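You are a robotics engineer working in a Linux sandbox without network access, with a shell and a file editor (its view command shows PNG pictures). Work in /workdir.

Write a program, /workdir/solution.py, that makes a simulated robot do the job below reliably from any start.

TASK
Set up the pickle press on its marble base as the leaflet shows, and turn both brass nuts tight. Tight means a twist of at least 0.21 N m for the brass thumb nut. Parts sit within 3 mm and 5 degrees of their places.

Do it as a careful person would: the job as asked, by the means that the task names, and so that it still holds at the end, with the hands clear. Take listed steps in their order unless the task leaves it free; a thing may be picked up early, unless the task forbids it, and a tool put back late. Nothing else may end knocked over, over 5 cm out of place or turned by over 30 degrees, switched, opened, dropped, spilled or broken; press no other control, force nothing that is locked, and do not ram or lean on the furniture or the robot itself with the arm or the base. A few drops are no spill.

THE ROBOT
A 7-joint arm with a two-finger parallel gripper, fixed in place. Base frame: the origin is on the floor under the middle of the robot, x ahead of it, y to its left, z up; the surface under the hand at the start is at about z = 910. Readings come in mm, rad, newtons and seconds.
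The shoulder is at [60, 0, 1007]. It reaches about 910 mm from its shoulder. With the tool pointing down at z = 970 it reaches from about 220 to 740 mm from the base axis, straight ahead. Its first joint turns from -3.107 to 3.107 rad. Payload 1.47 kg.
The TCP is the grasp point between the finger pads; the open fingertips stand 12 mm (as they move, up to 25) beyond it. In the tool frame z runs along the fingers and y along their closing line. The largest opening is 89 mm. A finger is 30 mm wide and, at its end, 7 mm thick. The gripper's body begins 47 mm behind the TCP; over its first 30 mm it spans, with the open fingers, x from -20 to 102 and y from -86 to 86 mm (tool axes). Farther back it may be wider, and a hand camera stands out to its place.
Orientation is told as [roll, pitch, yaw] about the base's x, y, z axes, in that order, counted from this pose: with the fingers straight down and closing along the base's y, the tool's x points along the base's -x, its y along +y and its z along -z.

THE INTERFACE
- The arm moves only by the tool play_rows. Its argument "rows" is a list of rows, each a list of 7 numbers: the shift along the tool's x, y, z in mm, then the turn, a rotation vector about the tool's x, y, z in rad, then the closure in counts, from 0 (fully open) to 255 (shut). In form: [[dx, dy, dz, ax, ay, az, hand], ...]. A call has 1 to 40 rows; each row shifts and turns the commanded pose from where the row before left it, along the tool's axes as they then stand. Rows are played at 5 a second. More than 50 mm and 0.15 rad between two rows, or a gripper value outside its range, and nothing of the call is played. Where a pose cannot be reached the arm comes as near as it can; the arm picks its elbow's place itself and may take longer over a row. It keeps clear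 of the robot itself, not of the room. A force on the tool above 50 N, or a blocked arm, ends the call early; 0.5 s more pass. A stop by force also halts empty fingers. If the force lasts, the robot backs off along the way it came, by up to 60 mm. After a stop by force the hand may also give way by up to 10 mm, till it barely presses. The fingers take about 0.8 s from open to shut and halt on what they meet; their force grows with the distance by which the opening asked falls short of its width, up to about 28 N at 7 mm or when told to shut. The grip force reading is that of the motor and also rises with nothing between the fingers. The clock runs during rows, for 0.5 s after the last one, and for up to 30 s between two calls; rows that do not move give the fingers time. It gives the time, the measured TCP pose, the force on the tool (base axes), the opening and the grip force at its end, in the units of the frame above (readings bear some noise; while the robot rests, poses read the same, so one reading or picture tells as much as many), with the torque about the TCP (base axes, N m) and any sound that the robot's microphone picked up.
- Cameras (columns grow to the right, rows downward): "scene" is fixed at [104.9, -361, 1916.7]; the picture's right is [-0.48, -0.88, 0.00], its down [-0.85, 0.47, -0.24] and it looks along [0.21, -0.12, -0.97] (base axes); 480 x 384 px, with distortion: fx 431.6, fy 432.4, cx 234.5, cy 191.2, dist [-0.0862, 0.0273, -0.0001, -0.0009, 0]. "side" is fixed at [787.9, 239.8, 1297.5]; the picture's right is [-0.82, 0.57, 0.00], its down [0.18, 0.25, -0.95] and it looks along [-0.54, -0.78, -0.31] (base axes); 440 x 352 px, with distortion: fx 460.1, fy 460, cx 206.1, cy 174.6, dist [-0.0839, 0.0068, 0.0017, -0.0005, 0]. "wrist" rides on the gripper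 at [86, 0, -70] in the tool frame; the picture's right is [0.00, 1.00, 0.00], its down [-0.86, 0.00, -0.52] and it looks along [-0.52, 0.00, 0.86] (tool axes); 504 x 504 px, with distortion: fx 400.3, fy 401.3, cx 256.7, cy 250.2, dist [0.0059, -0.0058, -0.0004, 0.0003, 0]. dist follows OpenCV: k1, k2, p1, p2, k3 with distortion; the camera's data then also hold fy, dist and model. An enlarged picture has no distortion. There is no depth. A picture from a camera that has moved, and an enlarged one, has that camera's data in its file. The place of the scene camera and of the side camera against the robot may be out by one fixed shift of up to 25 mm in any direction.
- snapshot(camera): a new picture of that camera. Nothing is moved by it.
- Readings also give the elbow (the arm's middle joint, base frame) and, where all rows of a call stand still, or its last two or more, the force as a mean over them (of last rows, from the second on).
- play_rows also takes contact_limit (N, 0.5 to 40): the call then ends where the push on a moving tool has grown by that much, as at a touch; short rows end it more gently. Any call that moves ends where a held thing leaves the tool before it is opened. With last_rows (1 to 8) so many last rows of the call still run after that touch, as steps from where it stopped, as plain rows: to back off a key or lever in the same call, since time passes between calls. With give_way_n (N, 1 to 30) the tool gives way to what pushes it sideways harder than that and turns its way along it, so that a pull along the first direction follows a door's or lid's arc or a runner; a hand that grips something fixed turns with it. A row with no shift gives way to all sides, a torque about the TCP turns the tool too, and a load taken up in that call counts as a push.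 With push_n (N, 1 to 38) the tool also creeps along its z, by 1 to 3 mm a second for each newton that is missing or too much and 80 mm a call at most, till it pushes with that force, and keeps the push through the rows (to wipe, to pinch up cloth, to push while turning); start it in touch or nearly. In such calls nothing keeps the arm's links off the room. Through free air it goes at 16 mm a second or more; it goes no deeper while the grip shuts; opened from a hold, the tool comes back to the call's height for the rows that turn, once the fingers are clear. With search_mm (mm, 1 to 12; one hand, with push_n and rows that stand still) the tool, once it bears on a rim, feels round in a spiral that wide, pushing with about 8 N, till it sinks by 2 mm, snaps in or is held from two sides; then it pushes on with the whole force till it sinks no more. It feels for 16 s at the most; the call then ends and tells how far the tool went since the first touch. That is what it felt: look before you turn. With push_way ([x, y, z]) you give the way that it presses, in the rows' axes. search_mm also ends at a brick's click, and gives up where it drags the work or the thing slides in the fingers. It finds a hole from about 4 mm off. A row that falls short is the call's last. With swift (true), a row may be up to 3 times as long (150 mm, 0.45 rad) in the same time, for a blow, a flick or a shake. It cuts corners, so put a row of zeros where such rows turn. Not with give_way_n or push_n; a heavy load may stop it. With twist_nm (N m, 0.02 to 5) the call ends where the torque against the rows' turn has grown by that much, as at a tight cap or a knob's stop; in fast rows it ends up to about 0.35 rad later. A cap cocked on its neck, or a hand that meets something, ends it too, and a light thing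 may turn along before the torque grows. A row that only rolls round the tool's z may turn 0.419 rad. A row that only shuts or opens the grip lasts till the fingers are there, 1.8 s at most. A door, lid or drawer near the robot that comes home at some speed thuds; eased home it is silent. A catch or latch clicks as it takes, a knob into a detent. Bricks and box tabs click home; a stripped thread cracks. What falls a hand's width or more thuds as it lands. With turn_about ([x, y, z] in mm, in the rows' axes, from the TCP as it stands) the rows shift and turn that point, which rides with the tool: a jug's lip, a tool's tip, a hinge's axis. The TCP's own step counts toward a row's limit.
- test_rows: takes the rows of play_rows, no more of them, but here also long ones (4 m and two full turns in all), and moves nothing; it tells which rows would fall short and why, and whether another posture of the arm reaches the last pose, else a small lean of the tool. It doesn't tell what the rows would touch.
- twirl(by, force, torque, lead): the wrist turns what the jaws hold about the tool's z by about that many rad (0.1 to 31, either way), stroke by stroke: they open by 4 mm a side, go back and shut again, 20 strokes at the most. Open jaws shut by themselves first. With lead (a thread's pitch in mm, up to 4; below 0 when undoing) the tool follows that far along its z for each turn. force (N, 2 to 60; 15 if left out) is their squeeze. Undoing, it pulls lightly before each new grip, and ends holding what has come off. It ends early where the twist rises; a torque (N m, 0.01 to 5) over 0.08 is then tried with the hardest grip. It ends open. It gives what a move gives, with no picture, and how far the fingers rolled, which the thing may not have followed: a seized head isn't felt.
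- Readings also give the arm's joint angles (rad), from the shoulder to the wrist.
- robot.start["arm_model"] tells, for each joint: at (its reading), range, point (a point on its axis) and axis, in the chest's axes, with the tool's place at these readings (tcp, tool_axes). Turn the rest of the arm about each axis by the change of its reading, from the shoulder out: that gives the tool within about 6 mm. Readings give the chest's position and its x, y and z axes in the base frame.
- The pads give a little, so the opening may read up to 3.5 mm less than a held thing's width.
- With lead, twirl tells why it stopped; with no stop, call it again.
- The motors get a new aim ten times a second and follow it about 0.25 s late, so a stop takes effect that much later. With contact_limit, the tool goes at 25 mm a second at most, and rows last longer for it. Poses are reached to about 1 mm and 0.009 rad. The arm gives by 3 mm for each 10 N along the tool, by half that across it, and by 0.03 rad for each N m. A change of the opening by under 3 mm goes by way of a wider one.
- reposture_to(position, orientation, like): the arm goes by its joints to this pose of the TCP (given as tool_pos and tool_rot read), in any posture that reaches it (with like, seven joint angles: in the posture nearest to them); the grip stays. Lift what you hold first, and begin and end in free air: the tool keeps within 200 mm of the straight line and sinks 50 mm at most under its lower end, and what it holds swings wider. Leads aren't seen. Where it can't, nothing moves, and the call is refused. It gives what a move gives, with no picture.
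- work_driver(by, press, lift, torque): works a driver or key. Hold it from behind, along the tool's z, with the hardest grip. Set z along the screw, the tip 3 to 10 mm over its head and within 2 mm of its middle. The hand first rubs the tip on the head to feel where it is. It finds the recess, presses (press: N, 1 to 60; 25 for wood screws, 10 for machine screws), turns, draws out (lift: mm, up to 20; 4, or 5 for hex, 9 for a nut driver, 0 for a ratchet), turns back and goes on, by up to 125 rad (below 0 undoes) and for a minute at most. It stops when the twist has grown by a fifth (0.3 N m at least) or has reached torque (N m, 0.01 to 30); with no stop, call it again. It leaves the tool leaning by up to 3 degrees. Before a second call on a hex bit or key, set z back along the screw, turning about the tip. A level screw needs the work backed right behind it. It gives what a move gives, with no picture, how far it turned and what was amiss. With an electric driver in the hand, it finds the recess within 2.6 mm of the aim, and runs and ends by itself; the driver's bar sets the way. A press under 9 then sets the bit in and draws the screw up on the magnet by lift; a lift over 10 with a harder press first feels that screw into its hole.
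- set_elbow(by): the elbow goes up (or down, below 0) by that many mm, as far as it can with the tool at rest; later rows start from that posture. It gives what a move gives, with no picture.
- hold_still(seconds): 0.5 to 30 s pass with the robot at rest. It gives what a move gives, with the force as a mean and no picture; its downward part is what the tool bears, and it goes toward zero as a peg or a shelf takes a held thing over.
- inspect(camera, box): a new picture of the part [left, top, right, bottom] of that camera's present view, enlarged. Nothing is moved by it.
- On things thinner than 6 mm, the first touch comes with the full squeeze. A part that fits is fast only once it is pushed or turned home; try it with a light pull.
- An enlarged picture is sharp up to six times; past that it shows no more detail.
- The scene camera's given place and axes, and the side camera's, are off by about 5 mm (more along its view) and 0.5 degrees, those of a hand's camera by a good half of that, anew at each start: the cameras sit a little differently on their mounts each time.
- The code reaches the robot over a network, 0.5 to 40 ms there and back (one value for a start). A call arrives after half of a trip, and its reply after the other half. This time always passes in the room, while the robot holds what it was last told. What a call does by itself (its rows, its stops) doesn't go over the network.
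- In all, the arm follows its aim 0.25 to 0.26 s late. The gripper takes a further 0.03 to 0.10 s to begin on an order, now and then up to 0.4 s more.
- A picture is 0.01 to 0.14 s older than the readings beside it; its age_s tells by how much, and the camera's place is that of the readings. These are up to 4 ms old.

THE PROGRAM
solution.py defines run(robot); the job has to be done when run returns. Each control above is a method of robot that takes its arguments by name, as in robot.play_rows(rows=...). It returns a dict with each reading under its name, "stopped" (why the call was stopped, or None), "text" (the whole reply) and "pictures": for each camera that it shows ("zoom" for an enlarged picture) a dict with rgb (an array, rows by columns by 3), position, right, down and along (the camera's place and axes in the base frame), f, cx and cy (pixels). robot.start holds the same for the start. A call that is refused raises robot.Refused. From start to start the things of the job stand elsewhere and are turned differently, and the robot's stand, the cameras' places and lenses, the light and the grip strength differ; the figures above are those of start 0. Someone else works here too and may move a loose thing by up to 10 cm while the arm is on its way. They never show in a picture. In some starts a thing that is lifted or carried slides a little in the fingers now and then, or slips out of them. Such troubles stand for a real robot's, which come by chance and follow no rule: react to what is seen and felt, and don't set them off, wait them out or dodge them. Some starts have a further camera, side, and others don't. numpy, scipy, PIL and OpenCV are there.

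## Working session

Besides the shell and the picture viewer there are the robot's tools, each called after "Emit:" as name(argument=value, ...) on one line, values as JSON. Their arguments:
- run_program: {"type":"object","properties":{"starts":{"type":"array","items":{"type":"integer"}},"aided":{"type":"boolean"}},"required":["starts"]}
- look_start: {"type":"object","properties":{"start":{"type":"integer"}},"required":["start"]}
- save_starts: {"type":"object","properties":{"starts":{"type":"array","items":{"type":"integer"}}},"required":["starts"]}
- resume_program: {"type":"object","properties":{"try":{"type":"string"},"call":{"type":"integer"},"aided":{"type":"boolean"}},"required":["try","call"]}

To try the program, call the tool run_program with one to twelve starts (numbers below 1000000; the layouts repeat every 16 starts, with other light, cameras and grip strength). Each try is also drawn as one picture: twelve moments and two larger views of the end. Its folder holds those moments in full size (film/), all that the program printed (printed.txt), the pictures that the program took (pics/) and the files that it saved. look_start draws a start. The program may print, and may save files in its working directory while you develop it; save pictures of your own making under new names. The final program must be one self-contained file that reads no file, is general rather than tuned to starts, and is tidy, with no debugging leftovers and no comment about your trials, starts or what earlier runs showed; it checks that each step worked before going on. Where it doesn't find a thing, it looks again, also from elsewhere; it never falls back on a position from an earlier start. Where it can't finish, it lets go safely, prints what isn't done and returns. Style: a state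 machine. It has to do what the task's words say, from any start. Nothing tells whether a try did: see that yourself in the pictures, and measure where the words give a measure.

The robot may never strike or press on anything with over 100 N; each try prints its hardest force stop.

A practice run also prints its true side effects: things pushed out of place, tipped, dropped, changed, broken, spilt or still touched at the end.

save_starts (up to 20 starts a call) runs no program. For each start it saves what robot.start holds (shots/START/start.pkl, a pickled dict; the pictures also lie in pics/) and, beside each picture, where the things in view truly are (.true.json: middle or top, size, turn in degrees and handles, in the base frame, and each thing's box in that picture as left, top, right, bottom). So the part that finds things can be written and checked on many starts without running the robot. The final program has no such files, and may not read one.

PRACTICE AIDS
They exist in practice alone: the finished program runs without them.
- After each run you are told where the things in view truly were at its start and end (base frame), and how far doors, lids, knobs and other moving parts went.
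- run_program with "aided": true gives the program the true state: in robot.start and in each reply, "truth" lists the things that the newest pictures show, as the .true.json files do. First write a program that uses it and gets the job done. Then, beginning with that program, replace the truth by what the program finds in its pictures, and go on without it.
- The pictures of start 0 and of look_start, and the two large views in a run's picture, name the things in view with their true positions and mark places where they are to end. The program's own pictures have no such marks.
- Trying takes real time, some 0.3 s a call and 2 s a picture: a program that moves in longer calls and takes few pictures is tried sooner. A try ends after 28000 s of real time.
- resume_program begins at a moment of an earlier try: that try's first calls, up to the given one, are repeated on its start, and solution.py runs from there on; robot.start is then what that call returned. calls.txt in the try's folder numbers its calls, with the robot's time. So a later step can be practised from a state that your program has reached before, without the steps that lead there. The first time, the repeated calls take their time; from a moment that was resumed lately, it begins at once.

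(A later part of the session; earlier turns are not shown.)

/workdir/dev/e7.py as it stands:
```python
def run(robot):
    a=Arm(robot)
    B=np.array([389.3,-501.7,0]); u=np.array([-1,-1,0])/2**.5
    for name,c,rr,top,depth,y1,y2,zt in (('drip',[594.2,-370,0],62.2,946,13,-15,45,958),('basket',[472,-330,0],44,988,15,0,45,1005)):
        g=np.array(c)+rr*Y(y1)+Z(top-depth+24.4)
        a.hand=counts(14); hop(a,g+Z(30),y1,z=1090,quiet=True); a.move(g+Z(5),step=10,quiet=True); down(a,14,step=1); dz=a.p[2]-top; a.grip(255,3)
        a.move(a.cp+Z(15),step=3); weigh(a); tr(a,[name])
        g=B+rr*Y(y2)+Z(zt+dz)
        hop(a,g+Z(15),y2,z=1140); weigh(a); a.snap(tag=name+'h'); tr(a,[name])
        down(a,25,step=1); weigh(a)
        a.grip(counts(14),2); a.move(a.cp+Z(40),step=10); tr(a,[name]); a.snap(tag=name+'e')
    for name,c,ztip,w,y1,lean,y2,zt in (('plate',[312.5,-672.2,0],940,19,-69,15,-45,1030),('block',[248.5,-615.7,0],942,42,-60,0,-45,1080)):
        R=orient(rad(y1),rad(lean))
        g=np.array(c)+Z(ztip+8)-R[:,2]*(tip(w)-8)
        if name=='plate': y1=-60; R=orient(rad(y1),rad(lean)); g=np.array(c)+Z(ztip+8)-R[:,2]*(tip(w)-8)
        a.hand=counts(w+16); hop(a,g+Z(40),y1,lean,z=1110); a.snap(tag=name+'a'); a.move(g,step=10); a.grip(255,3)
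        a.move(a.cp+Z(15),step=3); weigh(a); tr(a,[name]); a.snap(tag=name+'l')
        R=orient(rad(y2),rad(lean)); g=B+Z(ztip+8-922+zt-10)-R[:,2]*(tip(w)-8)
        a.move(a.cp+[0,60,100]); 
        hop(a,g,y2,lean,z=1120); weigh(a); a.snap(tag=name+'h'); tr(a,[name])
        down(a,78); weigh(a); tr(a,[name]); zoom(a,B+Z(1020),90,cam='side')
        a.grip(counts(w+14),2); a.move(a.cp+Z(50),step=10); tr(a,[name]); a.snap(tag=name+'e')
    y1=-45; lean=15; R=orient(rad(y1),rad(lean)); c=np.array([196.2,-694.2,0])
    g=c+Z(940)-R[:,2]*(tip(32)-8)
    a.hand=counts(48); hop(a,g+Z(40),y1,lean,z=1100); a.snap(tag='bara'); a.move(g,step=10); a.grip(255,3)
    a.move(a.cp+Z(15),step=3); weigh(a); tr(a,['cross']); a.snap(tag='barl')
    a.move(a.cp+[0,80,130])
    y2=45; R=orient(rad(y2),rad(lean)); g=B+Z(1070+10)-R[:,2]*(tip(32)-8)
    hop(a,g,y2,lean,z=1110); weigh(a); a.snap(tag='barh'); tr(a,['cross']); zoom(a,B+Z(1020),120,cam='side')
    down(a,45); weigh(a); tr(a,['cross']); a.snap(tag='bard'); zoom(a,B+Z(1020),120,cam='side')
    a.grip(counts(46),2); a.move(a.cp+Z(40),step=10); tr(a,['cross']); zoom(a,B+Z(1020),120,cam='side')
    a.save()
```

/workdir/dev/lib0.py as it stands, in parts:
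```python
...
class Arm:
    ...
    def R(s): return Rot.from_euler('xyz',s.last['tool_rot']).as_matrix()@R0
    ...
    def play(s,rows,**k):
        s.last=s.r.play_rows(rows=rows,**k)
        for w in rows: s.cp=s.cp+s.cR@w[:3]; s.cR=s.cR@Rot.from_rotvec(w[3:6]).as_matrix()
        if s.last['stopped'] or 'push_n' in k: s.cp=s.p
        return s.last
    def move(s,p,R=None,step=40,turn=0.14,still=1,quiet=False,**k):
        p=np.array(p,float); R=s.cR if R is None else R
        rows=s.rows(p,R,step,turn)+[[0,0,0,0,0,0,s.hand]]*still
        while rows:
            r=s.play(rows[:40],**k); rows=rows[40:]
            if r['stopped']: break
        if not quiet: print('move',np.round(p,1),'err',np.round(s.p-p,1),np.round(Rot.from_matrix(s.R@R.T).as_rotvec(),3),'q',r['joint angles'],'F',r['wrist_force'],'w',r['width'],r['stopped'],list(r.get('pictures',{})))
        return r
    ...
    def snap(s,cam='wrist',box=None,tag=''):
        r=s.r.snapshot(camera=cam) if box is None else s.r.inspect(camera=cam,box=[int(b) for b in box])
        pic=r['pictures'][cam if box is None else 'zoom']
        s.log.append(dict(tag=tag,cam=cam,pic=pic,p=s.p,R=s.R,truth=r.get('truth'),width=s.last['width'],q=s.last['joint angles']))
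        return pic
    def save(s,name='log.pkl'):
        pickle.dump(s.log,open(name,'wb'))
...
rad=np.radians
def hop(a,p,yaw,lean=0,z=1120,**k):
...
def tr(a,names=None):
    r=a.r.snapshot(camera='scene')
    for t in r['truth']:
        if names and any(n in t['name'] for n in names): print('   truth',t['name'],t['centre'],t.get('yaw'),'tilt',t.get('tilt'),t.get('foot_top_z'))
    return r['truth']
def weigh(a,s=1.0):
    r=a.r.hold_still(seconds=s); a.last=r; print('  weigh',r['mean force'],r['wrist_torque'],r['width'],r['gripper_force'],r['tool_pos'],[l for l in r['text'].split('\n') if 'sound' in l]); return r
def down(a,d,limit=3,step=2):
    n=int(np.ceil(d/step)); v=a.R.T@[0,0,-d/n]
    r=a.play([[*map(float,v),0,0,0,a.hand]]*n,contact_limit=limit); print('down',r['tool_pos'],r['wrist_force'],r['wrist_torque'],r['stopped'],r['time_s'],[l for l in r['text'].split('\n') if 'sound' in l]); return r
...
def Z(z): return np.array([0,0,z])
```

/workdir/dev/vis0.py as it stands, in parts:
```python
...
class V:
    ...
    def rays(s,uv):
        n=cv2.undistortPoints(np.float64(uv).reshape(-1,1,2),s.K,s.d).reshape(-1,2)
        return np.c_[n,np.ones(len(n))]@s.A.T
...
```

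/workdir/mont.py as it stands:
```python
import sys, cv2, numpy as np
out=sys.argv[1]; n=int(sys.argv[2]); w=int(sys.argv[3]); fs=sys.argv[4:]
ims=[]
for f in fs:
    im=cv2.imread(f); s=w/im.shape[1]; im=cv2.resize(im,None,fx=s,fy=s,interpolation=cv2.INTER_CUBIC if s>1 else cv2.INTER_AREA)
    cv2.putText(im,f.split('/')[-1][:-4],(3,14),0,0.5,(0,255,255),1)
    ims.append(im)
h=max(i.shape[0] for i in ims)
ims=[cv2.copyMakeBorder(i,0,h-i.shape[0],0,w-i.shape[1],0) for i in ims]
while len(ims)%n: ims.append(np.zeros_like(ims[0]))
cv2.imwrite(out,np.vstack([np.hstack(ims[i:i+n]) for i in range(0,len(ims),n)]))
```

View /tmp/m.png

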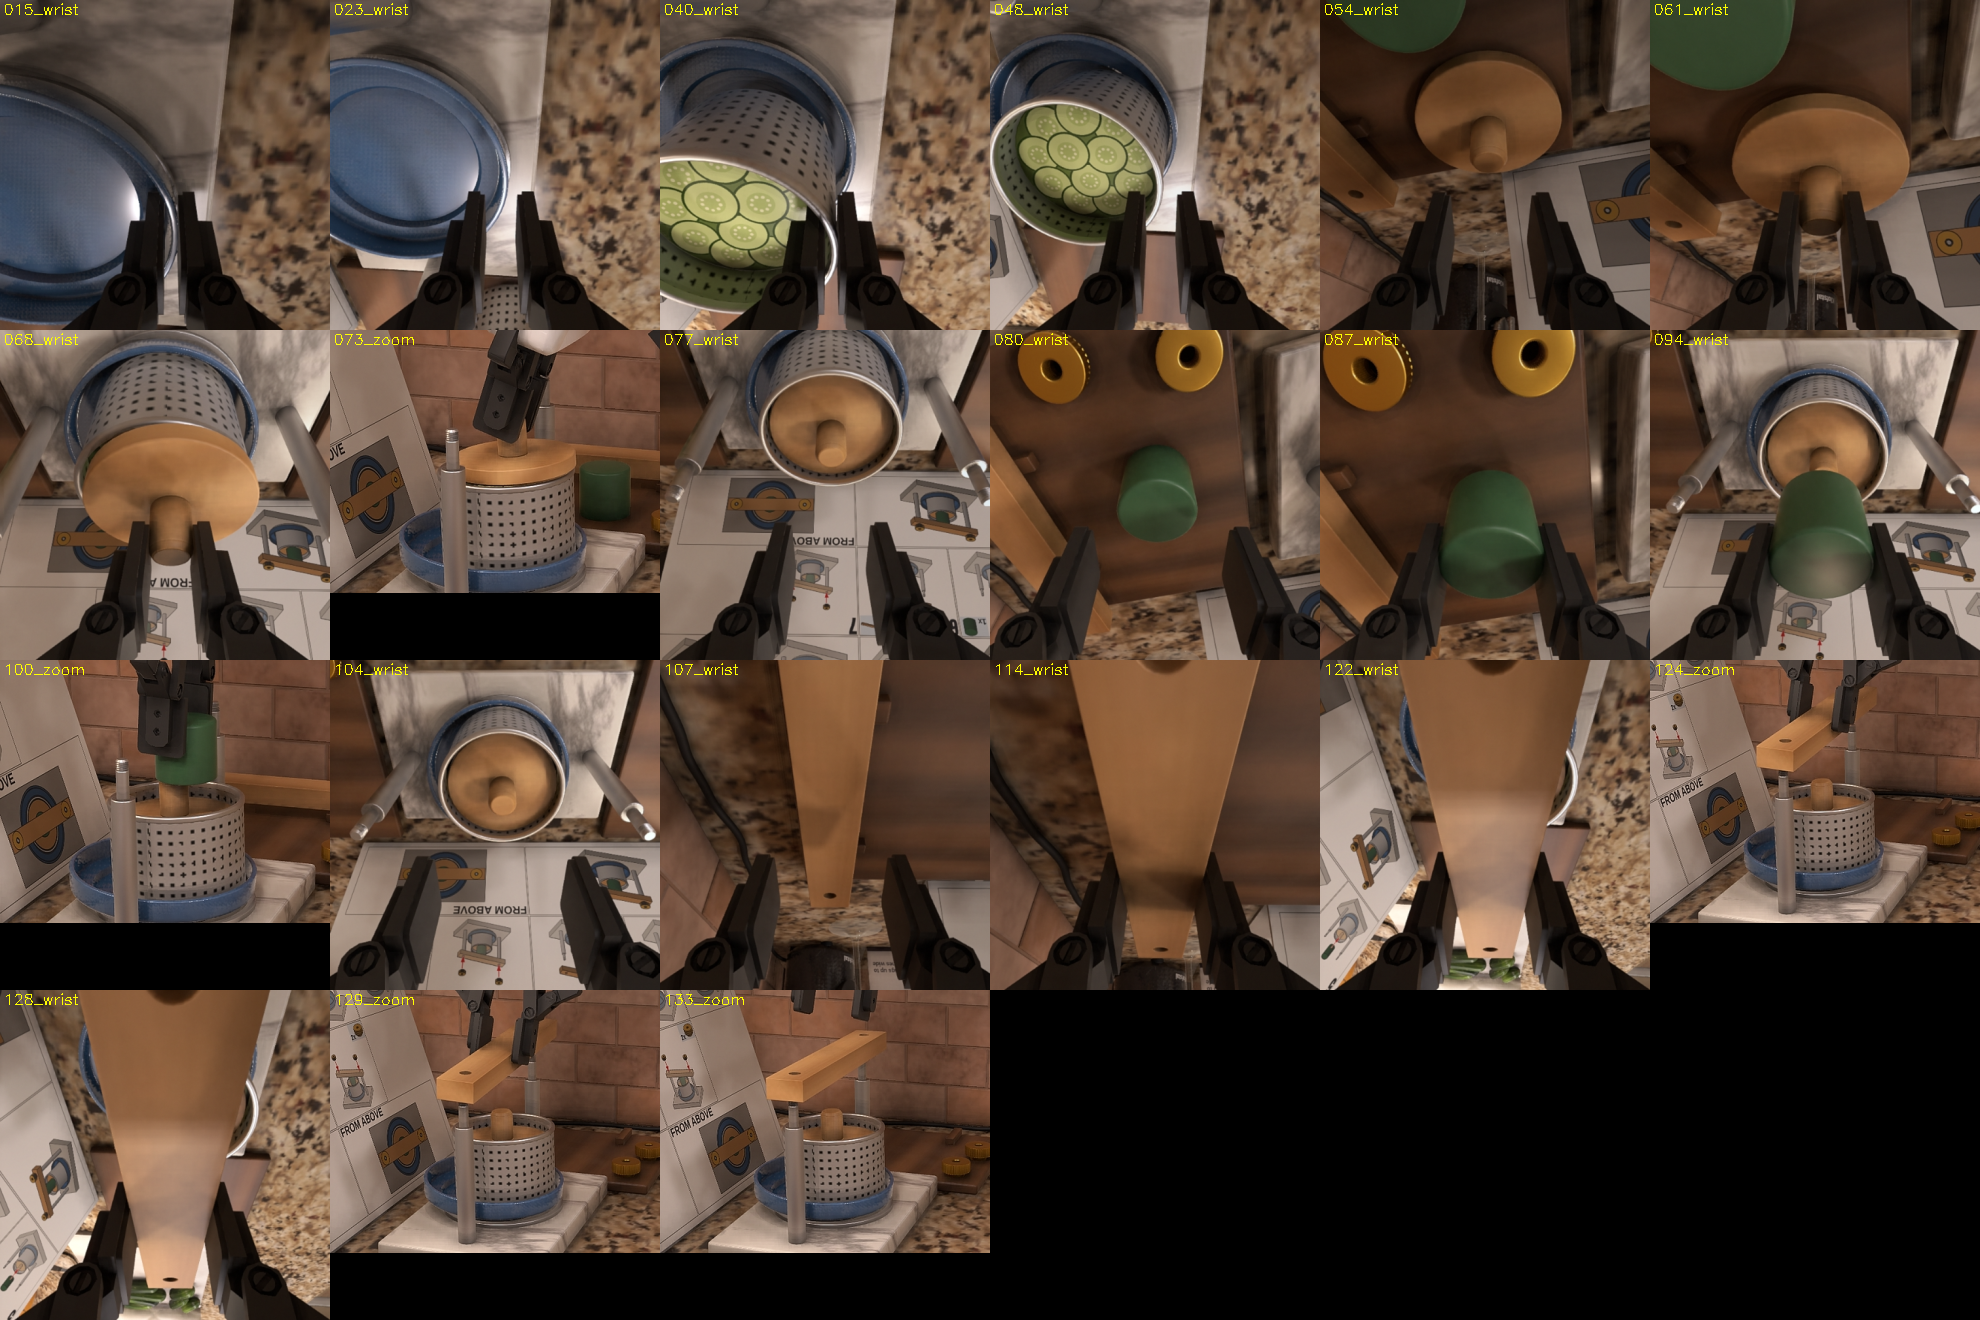

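```bash
cd /workdir; python3 - <<'E'
import json,glob,numpy as np
org={0:(389,-502),5:(389,-431),7:(389,-431),9:(389,-431),10:(389,-431),11:(318,-502),13:(283,-537),12:(530,-30),15:(530,-30)}
for s in range(16):
    T={}
    for f in glob.glob(f'shots/{s}/pics/*.true.json'):
        for t in json.load(open(f))['things']:
            T[t['name'],tuple(t['centre'])]=t
    if s==6: print([(k) for k in T]); 
    a=np.radians({6:45,12:0,15:0}.get(s,-45)); v=np.array([np.cos(a),np.sin(a)]); u=np.array([v[1],-v[0]]); o=np.array(org.get(s,org[0]) if s!=6 else (502,389))
    out=[]
    for (n,c),t in T.items():
        k={'press base':'base','drip dish':'dish','cucumber basket':'bask','wooden pressing plate':'plate','green pressing block':'block','cross bar':'bar','brass thumb nut':'nut','pickle press leaflet':'LEAF','blender plug':'PLUG'}.get(n)
        if k and (s==6 or k.islower()): d=np.array(c[:2])-o; out.append(f"{k}({d@u:.0f},{d@v:.0f}|{np.hypot(c[0]-60,c[1]):.0f}{'|%d'%t['foot_top_z'][0] if t['foot_top_z'][0]==910 and k!='base' else ''}{' y%d'%((t['yaw']-np.degrees(a)+90)%180-90) if k in('base','bar') else ''})")
    d=np.array([60,0])-o
    print(s,f'S({d@u:.0f},{d@v:.0f})',' '.join(out))
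E
```

```text
0 S(-122,-588) base(0,0|600 y-90) dish(-252,23|625) bask(-211,-98|497) plate(210,53|722) block(211,-33|647) bar(304,-18|711 y-3) nut(175,-93|577) nut(237,-97|608)
1 S(-122,-588) base(0,0|600 y-90) dish(-238,52|650) bask(-207,-94|501) plate(196,52|714) block(242,-40|658) bar(295,-12|711 y1) nut(185,-69|603) nut(234,-95|608)
2 S(-122,-588) base(-31,-81|515 y4) dish(-238,52|650) bask(-189,-97|495) plate(185,57|714) block(192,-28|642) bar(285,-6|710 y1) nut(83,-61|566|910) nut(239,-79|624)
3 S(-122,-588) base(0,0|600 y-90) dish(-238,52|650) bask(-180,-63|528) plate(175,66|718) block(180,-19|644) bar(273,-0|708 y0) nut(148,-82|574) nut(209,-93|595)
4 S(-122,-588) base(0,0|600 y-90) dish(-238,52|650) bask(-199,-89|504) plate(192,59|719) block(201,-25|648) bar(292,-2|717 y3) nut(172,-90|578) nut(238,-100|607)
5 S(-72,-537) base(0,0|542 y-90) dish(-238,52|612) bask(-254,-98|475) plate(175,66|653) block(214,-23|589) bar(273,-0|639 y0) nut(159,-97|498) nut(210,-81|536)
[('press base', (473.0, 357.0, 985.0)), ('drip dish', (348.0, 605.0, 934.0)), ('cucumber basket', (248.0, 509.0, 955.0)), ('wooden pressing plate', (651.0, 296.0, 940.0)), ('green pressing block', (597.0, 230.0, 942.0)), ('cross bar', (698.0, 141.0, 919.0)), ('brass thumb nut', (641.0, 196.0, 930.0)), ('brass thumb nut', (606.0, 149.0, 930.0)), ('dish board', (336.0, 547.0, 916.0))]
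6 S(-37,-588) base(2,-43|546 y9) dish(-262,44|670) bask(-264,-95|543) plate(171,40|661) block(180,-45|584) bar(314,-37|653|910 y1) nut(235,-38|613) nut(243,-96|566)
7 S(-72,-537) base(9,-59|486 y-5) dish(-252,22|588) bask(-187,-89|463) plate(187,55|647) block(187,-29|571) bar(281,-16|630 y-3) nut(152,-91|499) nut(214,-94|528)
8 S(-122,-588) base(0,0|600 y-90) dish(-238,52|650) bask(-258,-98|508) plate(175,66|718) block(209,-23|655) bar(273,-0|708 y0) nut(150,-49|603) nut(203,-97|589)
9 S(-72,-537) base(15,-71|474 y6) dish(-225,49|606) bask(-146,-105|439) plate(189,59|651) block(161,-29|559) bar(289,-5|643 y2) nut(166,-90|507) nut(228,-88|540)
10 S(-72,-537) base(0,0|542 y-90) dish(-251,45|609) bask(-222,-92|470) plate(175,66|653) block(202,-15|590) bar(273,-0|639 y0) nut(148,-82|506) nut(210,-81|536)
11 S(-173,-537) base(0,0|564 y-90) dish(-238,52|593) bask(-271,-90|458) plate(204,54|701) block(212,-31|636) bar(304,-8|712 y2) nut(182,-95|566) nut(244,-93|609)
12 S(-30,-470) base(0,0|471 y-90) dish(-238,52|562) bask(-180,-63|434) plate(175,66|574) block(180,-19|497) bar(273,0|559 y0) nut(148,-82|427) nut(226,-93|456)
13 S(-222,-537) base(6,-66|523 y-19) dish(-238,52|590) bask(-175,-98|442) plate(175,66|723) block(205,-38|657) bar(273,-0|731 y0) nut(148,-82|587) nut(221,-94|627)
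14 S(-122,-588) base(-3,-72|529 y2) dish(-263,51|654) bask(-209,-99|496) plate(173,52|704) block(173,-33|628) bar(267,-20|689 y-3) nut(138,-94|558) nut(199,-98|586)
15 S(-30,-470) base(0,0|471 y-90) dish(-261,42|562) bask(-215,-87|425) plate(175,66|574) block(180,-19|497) bar(273,0|559 y0) nut(148,-82|427) nut(206,-95|443)
```

```bash
cd /workdir; cat > dev/e8.py <<'E'
def run(robot):
    a=Arm(robot)
    T={t['name']:t for t in robot.start['truth']}
    c=np.array(T['cross bar']['centre']); B=np.array(T['press base']['centre'])
    ang=np.degrees(np.arctan2(B[1],B[0]-60)); v=round(T['cross bar']['yaw']/45)*45
    V=np.array([np.cos(rad(v)),np.sin(rad(v)),0]); U=np.array([V[1],-V[0],0])
    a.move(np.array([60,0,1200])+400*np.array([np.cos(rad(ang)),np.sin(rad(ang)),0]))
    for du,dv,yaw in ((-100,-190,-60),(-100,-120,-80),(-180,-150,-70)):
        p=c+du*U+dv*V; p[2]=1150
        hop(a,p,v+yaw+(360 if v<20 else 0),0,z=1150); a.snap(tag='w')
    seen={}
    for e in a.log:
        for t in e['truth']: seen[t['name']]=t
    for n in seen:
        if any(k in n for k in('leaf','plug','cord','glass','board')): print(seen[n])
    a.save()
E
cat dev/lib0.py dev/e8.py > solution.py
```

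```text
(no output)
```

Emit:
run_program(starts=[6], aided=true)

```text
start 6: the program ran to its end; ended at 10 s after 10 calls; force stops 0; side effects: none; picture: runs/011_start6/film.png
truly, at the start (base frame, mm): press base middle [473.0, 357.0, 985.0], turned 54.0 degrees; drip dish middle [348.0, 605.0, 934.0], turned -40.0 degrees; cucumber basket middle [248.0, 509.0, 955.0], turned -39.0 degrees; wooden pressing plate middle [651.0, 296.0, 940.0], turned -43.0 degrees; green pressing block middle [597.0, 230.0, 942.0], turned -43.0 degrees; cross bar middle [698.0, 141.0, 919.0], turned 46.0 degrees; brass thumb nut middle [641.0, 196.0, 930.0], turned -46.0 degrees; brass thumb nut middle [606.0, 149.0, 930.0], turned 130.0 degrees; dish board middle [336.0, 547.0, 916.0], turned -40.0 degrees
truly, at the end (base frame, mm): press base middle [473.0, 357.0, 985.0], turned 54.0 degrees; drip dish middle [348.0, 605.0, 934.0], turned -40.0 degrees; cucumber basket middle [248.0, 509.0, 955.0], turned -39.0 degrees; wooden pressing plate middle [651.0, 296.0, 940.0], turned -43.0 degrees; green pressing block middle [597.0, 230.0, 942.0], turned -43.0 degrees; cross bar middle [698.0, 141.0, 919.0], turned 46.0 degrees; brass thumb nut middle [641.0, 196.0, 930.0], turned -46.0 degrees; brass thumb nut middle [606.0, 149.0, 930.0], turned 130.0 degrees; blender plug middle [562.0, -53.0, 1060.0], turned -135.0 degrees; bar board middle [632.0, 224.0, 920.0], turned -43.0 degrees; bowl cupboard drawer middle [484.0, 237.0, 786.0], slid to 0.0 (shut 0.0, open 475.0); blender cord middle [765.0, 153.0, 925.0]; pickle press leaflet middle [615.0, 544.0, 1055.0], turned -45.0 degrees
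truly, parts that move: bowl cupboard drawer slides from 0 (shut) to 475 (open) mm: 0 at the start, 0 to 0 on the way, 0 at the end
move [ 362.6  261.6 1200. ] err [-1.7 -1.5 -2.1] [0. 0. 0.] q [1.045, -0.187, -0.279, 1.56, -0.052, 1.759, -2.381] F [-0.6, -0.7, 0.3] w 88.8 None []
move [ 492.9   77.4 1150. ] err [-0.1 -1.  -0.7] [0.002 0.001 0.002] q [0.799, -0.112, -0.574, 1.618, -0.059, 1.618, -2.656] F [0.6, 0.2, -0.4] w 88.8 None []
move [ 542.4  126.9 1150. ] err [ 1.5  0.1 -1.3] [0.001 0.002 0.002] q [0.766, 0.15, -0.579, 1.363, 0.084, 1.655, -2.335] F [-0.1, -0.9, -0.1] w 88.8 None []
move [ 464.7  162.2 1150. ] err [ 0.9 -0.8  0.2] [ 0.004 -0.002  0.001] q [0.878, -0.119, -0.456, 1.63, -0.051, 1.614, -2.286] F [-0.3, -0.3, -0.4] w 88.8 None []
{'name': 'blender plug', 'centre': [562.0, -53.0, 1060.0], 'size': [23.0, 22.0, 17.0], 'yaw': -135.0, 'tilt': 90, 'foot_top_z': [1049.0, 1071.0]}
{'name': 'bar board', 'centre': [632.0, 224.0, 920.0], 'size': [170.0, 220.0, 20.0], 'yaw': -43.0, 'tilt': 0, 'foot_top_z': [910.0, 930.0]}
{'name': 'blender cord', 'centre': [765.0, 153.0, 925.0], 'corners': [[1020.0, 407.0, 925.0], [1016.0, 420.0, 927.0], [561.0, -54.0, 986.0], [561.0, -54.0, 986.0]], 'top_z': 1040.0}
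{'name': 'bowl cupboard drawer', 'centre': [484.0, 237.0, 786.0], 'handles': [[310.0, 63.0, 803.0]], 'moves': 'slides', 'axis': [-0.71, -0.71, 0.0], 'now': 0.0, 'shut_open': [0.0, 475.0]}
{'name': 'pickle press leaflet', 'centre': [615.0, 544.0, 1055.0], 'size': [420.0, 136.0, 290.0], 'yaw': -45.0, 'tilt': 0, 'foot_top_z': [910.0, 1200.0]}
{'name': 'wine glass', 'centre': [860.0, 410.0, 1032.0], 'size': [81.0, 79.0, 245.0], 'yaw': -45.0, 'tilt': 0, 'foot_top_z': [910.0, 1155.0], 'handles': [[860.0, 410.0, 979.0]]}
```

```bash
cd /workdir; R=$(ls -d runs/*|tail -1); python3 mont.py /tmp/m.png 3 500 $(ls $R/pics/*png | grep -v -e scene -e 000_); tail -1 $R/calls.txt; cat >> dev/vis0.py <<'E'
def cloud(views):
    sift=cv2.SIFT_create(contrastThreshold=0.008); F=[]
    for v in views:
        k,d=sift.detectAndCompute(cv2.cvtColor(v.rgb,cv2.COLOR_RGB2GRAY),None); r=v.rays(np.array([q.pt for q in k])-0.25); F.append((r/np.linalg.norm(r,axis=1)[:,None],d))
    out=[]
    for i in range(len(views)):
      for j in range(i):
        m=cv2.BFMatcher().knnMatch(F[i][1],F[j][1],k=2)
        ij=np.array([(a.queryIdx,a.trainIdx) for a,b in m if a.distance<0.8*b.distance])
        a,b=F[i][0][ij[:,0]],F[j][0][ij[:,1]]; w=views[j].C-views[i].C; c=(a*b).sum(1)
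        s=((a@w)-c*(b@w))/(1-c*c); t=(c*(a@w)-(b@w))/(1-c*c)
        P,Q=views[i].C+a*s[:,None],views[j].C+b*t[:,None]
        ok=(np.linalg.norm(P-Q,axis=1)<3)&(c<0.995)&(s>100)&(t>100)
        out.append((P+Q)[ok]/2)
    return np.vstack(out)
E
python3 - <<E
import sys; sys.path.insert(0,'dev')
from vis0 import *
L=pickle.load(open('$R/log.pkl','rb'))
P=cloud([V(e['pic']) for e in L]); print(len(P),np.median(P[:,2]))
Q=P[P[:,2]>940]; u=(Q[:,:2]-[502,389])@[.7071,-.7071]; print(len(Q),np.percentile(u,[5,25,50,75,95]))
E
```

```text
10 9.5 s snapshot
2804 911.2741765411961
179 [194.46  367.484 369.242 370.091 372.291]
```

View /tmp/m.png

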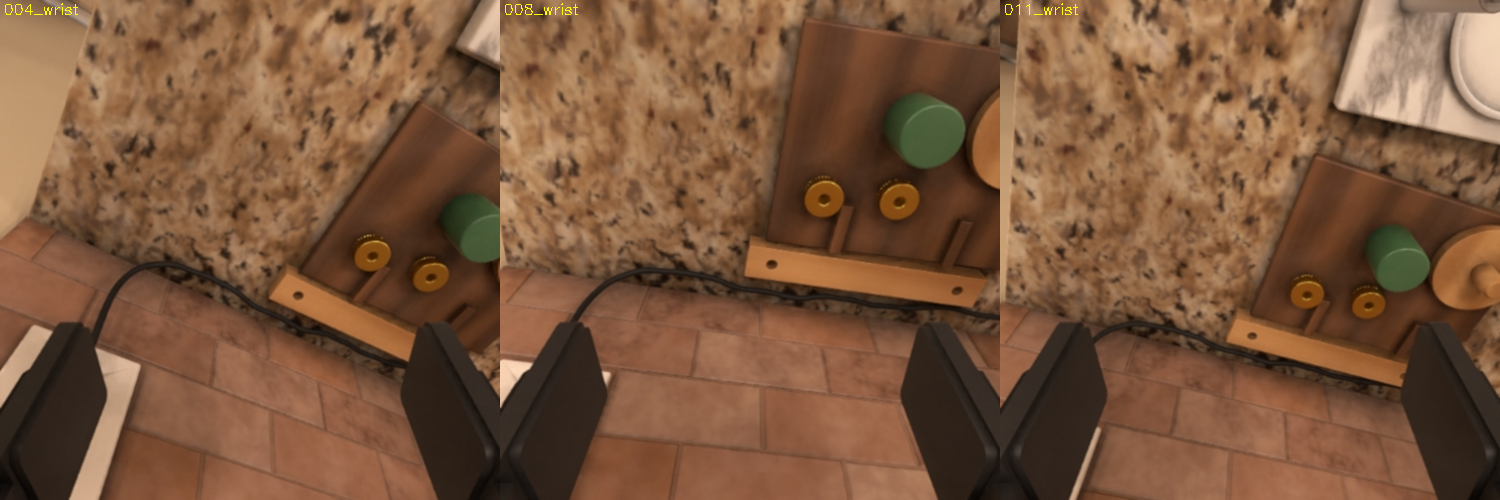

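```bash
cd /workdir; python3 - <<'E'
s=open('dev/lib0.py').read()
s=s.replace("if s.last['stopped'] or 'push_n' in k: s.cp=s.p","""if s.last['stopped'] or 'push_n' in k: s.cp=s.p
        elif np.linalg.norm(s.cp-s.p)>4 or Rot.from_matrix(s.R@s.cR.T).magnitude()>0.02:
            print('RESYNC',np.round(s.p-s.cp,1),s.last['text'][:200].replace('\\n','|')); s.cp=s.p; s.cR=s.R""")
s+='''
def settle(a,g):
    for i in range(3):
        e=g-a.p
        if np.hypot(*e[:2])<0.6: break
        a.move(a.cp+e*[1,1,0],quiet=True)
    print('settled',np.round(a.p-g,1))
'''
open('dev/lib0.py','w').write(s)
s=open('dev/e7.py').read()
s=s.replace("hop(a,g+Z(15),y2,z=1140); weigh(a); a.snap(tag=name+'h'); tr(a,[name])","a.move([420,-300,1090 if name=='drip' else 1080]); hop(a,[300,-380,1080],y2,z=1080); a.move([*g[:2],1060]); a.move(g+Z(12)); settle(a,g+Z(12)); weigh(a); a.snap(tag=name+'h'); tr(a,[name])")
s=s.replace("a.move(a.cp+[0,60,100]); \n        hop(a,g,y2,lean,z=1120);","a.move(a.cp+[-20,70,70]); a.move([230,-420,1100]); hop(a,g,y2,lean,z=1090); settle(a,g);")
s=s.replace("1030),('block'","1028),('block'").replace("-45,1080)","-45,1045)").replace("down(a,78)","down(a,45)")
s=s.replace("hop(a,g,y2,lean,z=1110);","hop(a,g,y2,lean,z=1100); settle(a,g);").replace("Z(1070+10)","Z(1066+10)")
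open('dev/e7.py','w').write(s)
E
cat dev/lib0.py dev/e7.py > solution.py
```

```text
(no output)
```

Emit:
run_program(starts=[3], aided=true)

```text
start 3: the program ran to its end; ended at 155 s after 132 calls; force stops 0; side effects: none; picture: runs/012_start3/film.png
truly, at the start (base frame, mm): press base middle [389.0, -502.0, 985.0], turned -135.0 degrees; drip dish middle [594.0, -370.0, 934.0], turned -135.0 degrees; cucumber basket middle [472.0, -330.0, 955.0], turned -135.0 degrees; wooden pressing plate middle [312.0, -672.0, 940.0], turned -135.0 degrees; green pressing block middle [248.0, -616.0, 942.0], turned -135.0 degrees; cross bar middle [196.0, -695.0, 939.0], turned -45.0 degrees; brass thumb nut middle [226.0, -549.0, 930.0], turned -135.0 degrees; brass thumb nut middle [175.0, -584.0, 930.0], turned -1.0 degrees; dish board middle [537.0, -353.0, 916.0], turned -135.0 degrees; pickling cucumber middle [795.0, -68.0, 934.0], turned -177.0 degrees
truly, at the end (base frame, mm): press base middle [389.0, -502.0, 985.0], turned -135.0 degrees; drip dish middle [388.0, -502.0, 946.0], turned -76.0 degrees; cucumber basket middle [410.0, -308.0, 953.0], turned -136.0 degrees; wooden pressing plate middle [390.0, -501.0, 957.0], turned -126.0 degrees; green pressing block middle [319.0, -662.0, 942.0], turned -135.0 degrees; cross bar middle [391.0, -500.0, 1069.0], turned 45.0 degrees; brass thumb nut middle [226.0, -549.0, 930.0], turned -135.0 degrees; brass thumb nut middle [175.0, -584.0, 930.0], turned -1.0 degrees; pickle press leaflet middle [544.0, -615.0, 1055.0], turned -135.0 degrees; bar board middle [241.0, -650.0, 920.0], turned -135.0 degrees; dish board middle [537.0, -353.0, 916.0], turned -135.0 degrees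; nearly spent towel roll middle [613.0, -714.0, 932.0], turned -127.0 degrees; bowl cupboard drawer middle [237.0, -484.0, 786.0], slid to 0.0 (shut 0.0, open 475.0); wine glass middle [410.0, -860.0, 1032.0], turned -135.0 degrees; cancel button middle [737.0, -546.0, 987.0], slid to -0.0 (shut 0.0, open 2.0); browning dial middle [733.0, -543.0, 948.0], turned to 0.0 degrees (shut 0.0, open 250.0)
truly, parts that move: cancel button slides from 0 (shut) to 2 (open) mm: -0 at the start, -0 to -0 on the way, -0 at the end; browning dial turns from 0 (shut) to 250 (open) degrees: 0 at the start, 0 to 0 on the way, 0 at the end; bowl cupboard drawer slides from 0 (shut) to 475 (open) mm: 0 at the start, 0 to 0 on the way, 0 at the end; blender speed dial turns from 0 (shut) to 120 (open) degrees: 0 at the start, 0 to 0 on the way, 0 at the end
122.2 []
  weigh [-0.04, 0.19, 0.04] [0.01, -0.01, 0.01] 0.0 21.5 [387.8, -502.1, 1035.4] []
   truth green pressing block [319.0, -662.0, 942.0] -135.0 tilt 0 [922.0, 962.0]
grip 94 56.1 0.0 [1.1, -0.5, -0.3] None
move [ 388.4 -503.  1083.6] err [-0.2  1.1  0.1] [ 0.005  0.002 -0.001] q [-0.426, 0.707, -1.091, 1.0, 0.623, 1.737, 2.644] F [0.0, -0.5, -0.5] w 56.1 None []
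   truth green pressing block [319.0, -662.0, 942.0] -135.0 tilt 0 [922.0, 962.0]
RESYNC [23.3 23.3 -1.9] time_s: 130.3|tool_pos: [216.5, -667.9, 1098.1]|tool_rot: [0.004, -0.23, -0.787]|wrist_force: [0.2, -0.3, -0.2]|wrist_torque: [0.0, 0.03, 0.02]|width: 48.0|gripper_force: 0.1|joint angles: [-1.204, 0.
move [ 193.2 -691.2  995.9] err [-1.3 -1.5  0.2] [0.004 0.001 0.002] q [-1.025, 0.836, -0.815, 0.986, 0.778, 1.358, 2.22] F [0.0, 0.5, -0.1] w 48.0 None []
move [ 193.2 -691.2  955.9] err [-2.8  0.2 -0.4] [0.003 0.003 0.001] q [-0.962, 0.85, -0.846, 1.117, 0.824, 1.262, 2.162] F [0.7, -0.5, -1.1] w 48.0 None []
grip 255 31.7 27.9 [-0.1, 0.0, 0.0] None
move [ 193.2 -691.2  970.9] err [-1.6  0.3 -0.3] [0.003 0.003 0.001] q [-0.974, 0.843, -0.848, 1.079, 0.813, 1.297, 2.18] F [-0.2, 0.4, -0.5] w 31.7 None []
  weigh [0.11, -0.15, -0.93] [0.01, 0.0, -0.01] 31.7 28.0 [191.6, -690.9, 970.4] []
   truth cross bar [196.0, -696.0, 954.0] -45.0 tilt 0 [945.0, 963.0]
move [ 193.2 -611.2 1100.9] err [-2.7  1.1  1.1] [0.001 0.001 0.001] q [-0.763, 0.518, -0.979, 1.229, 0.625, 1.436, 2.253] F [0.1, -0.8, -0.9] w 31.7 None []
move [ 386.3 -504.7 1091.9] err [-3.  -1.5 -0.7] [ 0.003  0.003 -0.   ] q [-0.841, 0.672, -0.579, 0.803, 0.595, 1.855, 1.157] F [0.2, 0.2, -0.7] w 31.7 None []
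settled [ 0.1 -0.6 -0.5]
  weigh [0.01, 0.05, -0.87] [0.01, -0.02, 0.03] 31.7 27.7 [386.4, -505.3, 1091.3] []
   truth cross bar [391.0, -501.0, 1075.0] 45.0 tilt 0 [1065.0, 1085.0]
down [386.6, -504.2, 1085.5] [-0.3, 0.4, 1.3] [-0.06, 0.14, 0.03] stopped in row 6: the force on the tool changed by as much as was asked; the commanded pose now lies on the row's line, as far along as the tool got 149.1 []
  weigh [-0.09, 0.18, 0.17] [-0.09, 0.07, -0.03] 31.7 27.9 [386.6, -504.2, 1085.5] []
   truth cross bar [391.0, -500.0, 1069.0] 45.0 tilt 0 [1060.0, 1078.0]
grip 123 46.2 0.0 [-0.5, -0.4, -0.3] None
move [ 386.6 -504.2 1125.5] err [ 0.7  1.5 -2.1] [-0.003 -0.    -0.002] q [-1.26, 0.806, 0.578, 0.459, -0.159, 1.97, 1.463] F [0.5, 0.1, -0.7] w 46.2 None []
   truth cross bar [391.0, -500.0, 1069.0] 45.0 tilt 0 [1060.0, 1078.0]
```

```bash
cd /workdir; R=$(ls -d runs/*|tail -1); cut -c1-150 $R/printed.txt | sed 's/ q \[[^]]*\]//' | grep -v '^move'; python3 mont.py /tmp/m.png 7 280 $(ls $R/pics/*png | grep -v -e scene -e 000_); tail -1 $R/calls.txt
```

```text
down [609.9, -310.0, 957.3] [0.5, 0.3, 0.2] [-0.03, -0.03, -0.02] stopped in row 7: the force on the tool changed by as much as was asked; the command
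grip 255 6.0 27.6 [0.2, -0.3, -1.2] None
  weigh [-0.15, 0.02, -1.75] [0.12, -0.04, 0.01] 6.0 27.8 [610.2, -309.9, 973.0] []
   truth drip dish [593.0, -369.0, 949.0] -136.0 tilt 0 [937.0, 962.0]
settled [-0.1 -0.4 -1.5]
  weigh [-0.23, 0.06, -1.74] [0.04, 0.07, 0.03] 6.0 27.3 [345.2, -458.2, 980.0] []
   truth drip dish [388.0, -502.0, 956.0] -76.0 tilt 1 [942.0, 969.0]
down [345.2, -458.3, 969.4] [0.9, 0.3, 1.0] [0.02, -0.03, -0.01] stopped in row 15: the force on the tool changed by as much as was asked; the command
  weigh [-0.06, 0.15, 0.0] [-0.02, 0.01, 0.03] 6.0 27.4 [345.2, -458.3, 969.4] []
grip 215 14.0 0.0 [-0.1, 0.4, 0.8] None
   truth drip dish [388.0, -502.0, 946.0] -76.0 tilt 0 [934.0, 958.0]
RESYNC [ 1.   1.5 -3.8] time_s: 34.9|tool_pos: [473.0, -284.5, 1023.6]|tool_rot: [0.002, 0.0, 0.002]|wrist_force: [0.2, -0.4, 0.5]|wrist_torque: [0.03
down [471.0, -287.8, 991.6] [-0.1, -0.7, 0.2] [0.03, -0.01, 0.0] None 39.5 []
RESYNC [-0.9 -1.8  4.2] time_s: 40.9|tool_pos: [471.1, -287.8, 992.6]|tool_rot: [0.002, 0.0, 0.002]|wrist_force: [-0.7, -1.0, 0.4]|mean force: [0.03, 
grip 255 0.2 22.7 [-0.7, -1.0, 0.4] None
  weigh [0.03, -0.01, 0.09] [0.03, 0.02, -0.01] 0.2 22.8 [470.8, -287.7, 1006.9] []
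   truth cucumber basket [412.0, -308.0, 953.0] -136.0 tilt 15 [909.0, 997.0]
settled [-0.4  0.4 -0.5]
  weigh [0.07, 0.15, -0.04] [0.01, 0.01, 0.0] 0.2 23.2 [357.7, -470.3, 1020.1] []
   truth cucumber basket [410.0, -308.0, 953.0] -136.0 tilt 14 [909.0, 997.0]
down [358.5, -469.5, 995.2] [0.2, 0.2, -0.7] [-0.03, -0.01, -0.04] None 60.7 []
  weigh [0.0, 0.11, -0.03] [0.03, 0.01, -0.01] 0.2 22.9 [358.4, -469.6, 995.2] []
grip 215 13.8 0.2 [0.2, 0.1, 0.1] None
   truth cucumber basket [410.0, -308.0, 953.0] -136.0 tilt 14 [909.0, 997.0]
RESYNC [ 2.1 16.1  0.2] time_s: 70.5|tool_pos: [312.4, -652.3, 1110.2]|tool_rot: [-0.001, -0.27, -0.918]|wrist_force: [-0.1, 0.1, 0.5]|wrist_torque: [
grip 255 19.9 27.4 [-0.1, 0.4, 0.1] None
  weigh [-0.12, -0.23, -0.5] [0.0, -0.01, -0.02] 19.9 28.3 [310.0, -668.4, 980.0] []
   truth wooden pressing plate [312.0, -672.0, 956.0] -135.0 tilt 0 [937.0, 974.0]
settled [ 0.1 -0.3  1.2]
  weigh [0.07, 0.15, -0.53] [0.03, -0.01, 0.02] 19.7 27.6 [386.1, -499.0, 1061.7] []
   truth wooden pressing plate [389.0, -502.0, 1036.0] -124.0 tilt 1 [1017.0, 1055.0]
down [387.1, -498.6, 1015.6] [-0.4, 0.1, 0.1] [0.0, 0.0, 0.01] None 90.9 []
  weigh [-0.08, -0.15, -0.26] [0.0, -0.04, -0.03] 19.7 28.2 [387.0, -498.6, 1015.5] []
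   truth wooden pressing plate [390.0, -502.0, 990.0] -124.0 tilt 1 [971.0, 1009.0]
grip 160 33.8 0.1 [0.2, 0.1, 0.1] None
   truth wooden pressing plate [390.0, -501.0, 957.0] -126.0 tilt 0 [939.0, 976.0]
RESYNC [16.5 17.7 -0.5] time_s: 98.5|tool_pos: [265.0, -598.0, 1109.5]|tool_rot: [0.006, -0.037, -1.011]|wrist_force: [-0.6, -0.8, -0.1]|wrist_torque:
RESYNC [ 0.6 -5.  -0.1] time_s: 101.7|tool_pos: [249.1, -620.7, 965.5]|tool_rot: [-0.004, -0.004, -1.047]|wrist_force: [-0.4, 0.8, 0.0]|wrist_torque: 
grip 255 0.0 21.7 [0.9, 0.5, 0.1] None
  weigh [0.11, -0.17, -0.1] [-0.01, -0.01, 0.0] 0.0 22.0 [249.0, -620.5, 981.6] []
   truth green pressing block [319.0, -662.0, 942.0] -135.0 tilt 0 [922.0, 962.0]
settled [-0.3 -1.1  1.3]
  weigh [-0.15, -0.06, -0.04] [0.01, 0.02, -0.01] 0.0 21.4 [388.9, -502.8, 1079.9] []
   truth green pressing block [319.0, -662.0, 942.0] -135.0 tilt 0 [922.0, 962.0]
down [387.7, -502.1, 1035.3] [-0.9, 0.1, 0.4] [-0.03, 0.04, 0.01] None 122.2 []
  weigh [-0.04, 0.19, 0.04] [0.01, -0.01, 0.01] 0.0 21.5 [387.8, -502.1, 1035.4] []
   truth green pressing block [319.0, -662.0, 942.0] -135.0 tilt 0 [922.0, 962.0]
grip 94 56.1 0.0 [1.1, -0.5, -0.3] None
   truth green pressing block [319.0, -662.0, 942.0] -135.0 tilt 0 [922.0, 962.0]
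RESYNC [23.3 23.3 -1.9] time_s: 130.3|tool_pos: [216.5, -667.9, 1098.1]|tool_rot: [0.004, -0.23, -0.787]|wrist_force: [0.2, -0.3, -0.2]|wrist_torque: 
grip 255 31.7 27.9 [-0.1, 0.0, 0.0] None
  weigh [0.11, -0.15, -0.93] [0.01, 0.0, -0.01] 31.7 28.0 [191.6, -690.9, 970.4] []
   truth cross bar [196.0, -696.0, 954.0] -45.0 tilt 0 [945.0, 963.0]
settled [ 0.1 -0.6 -0.5]
  weigh [0.01, 0.05, -0.87] [0.01, -0.02, 0.03] 31.7 27.7 [386.4, -505.3, 1091.3] []
   truth cross bar [391.0, -501.0, 1075.0] 45.0 tilt 0 [1065.0, 1085.0]
down [386.6, -504.2, 1085.5] [-0.3, 0.4, 1.3] [-0.06, 0.14, 0.03] stopped in row 6: the force on the tool changed by as much as was asked; the command
  weigh [-0.09, 0.18, 0.17] [-0.09, 0.07, -0.03] 31.7 27.9 [386.6, -504.2, 1085.5] []
   truth cross bar [391.0, -500.0, 1069.0] 45.0 tilt 0 [1060.0, 1078.0]
grip 123 46.2 0.0 [-0.5, -0.4, -0.3] None
   truth cross bar [391.0, -500.0, 1069.0] 45.0 tilt 0 [1060.0, 1078.0]
132 154.9 s inspect
```

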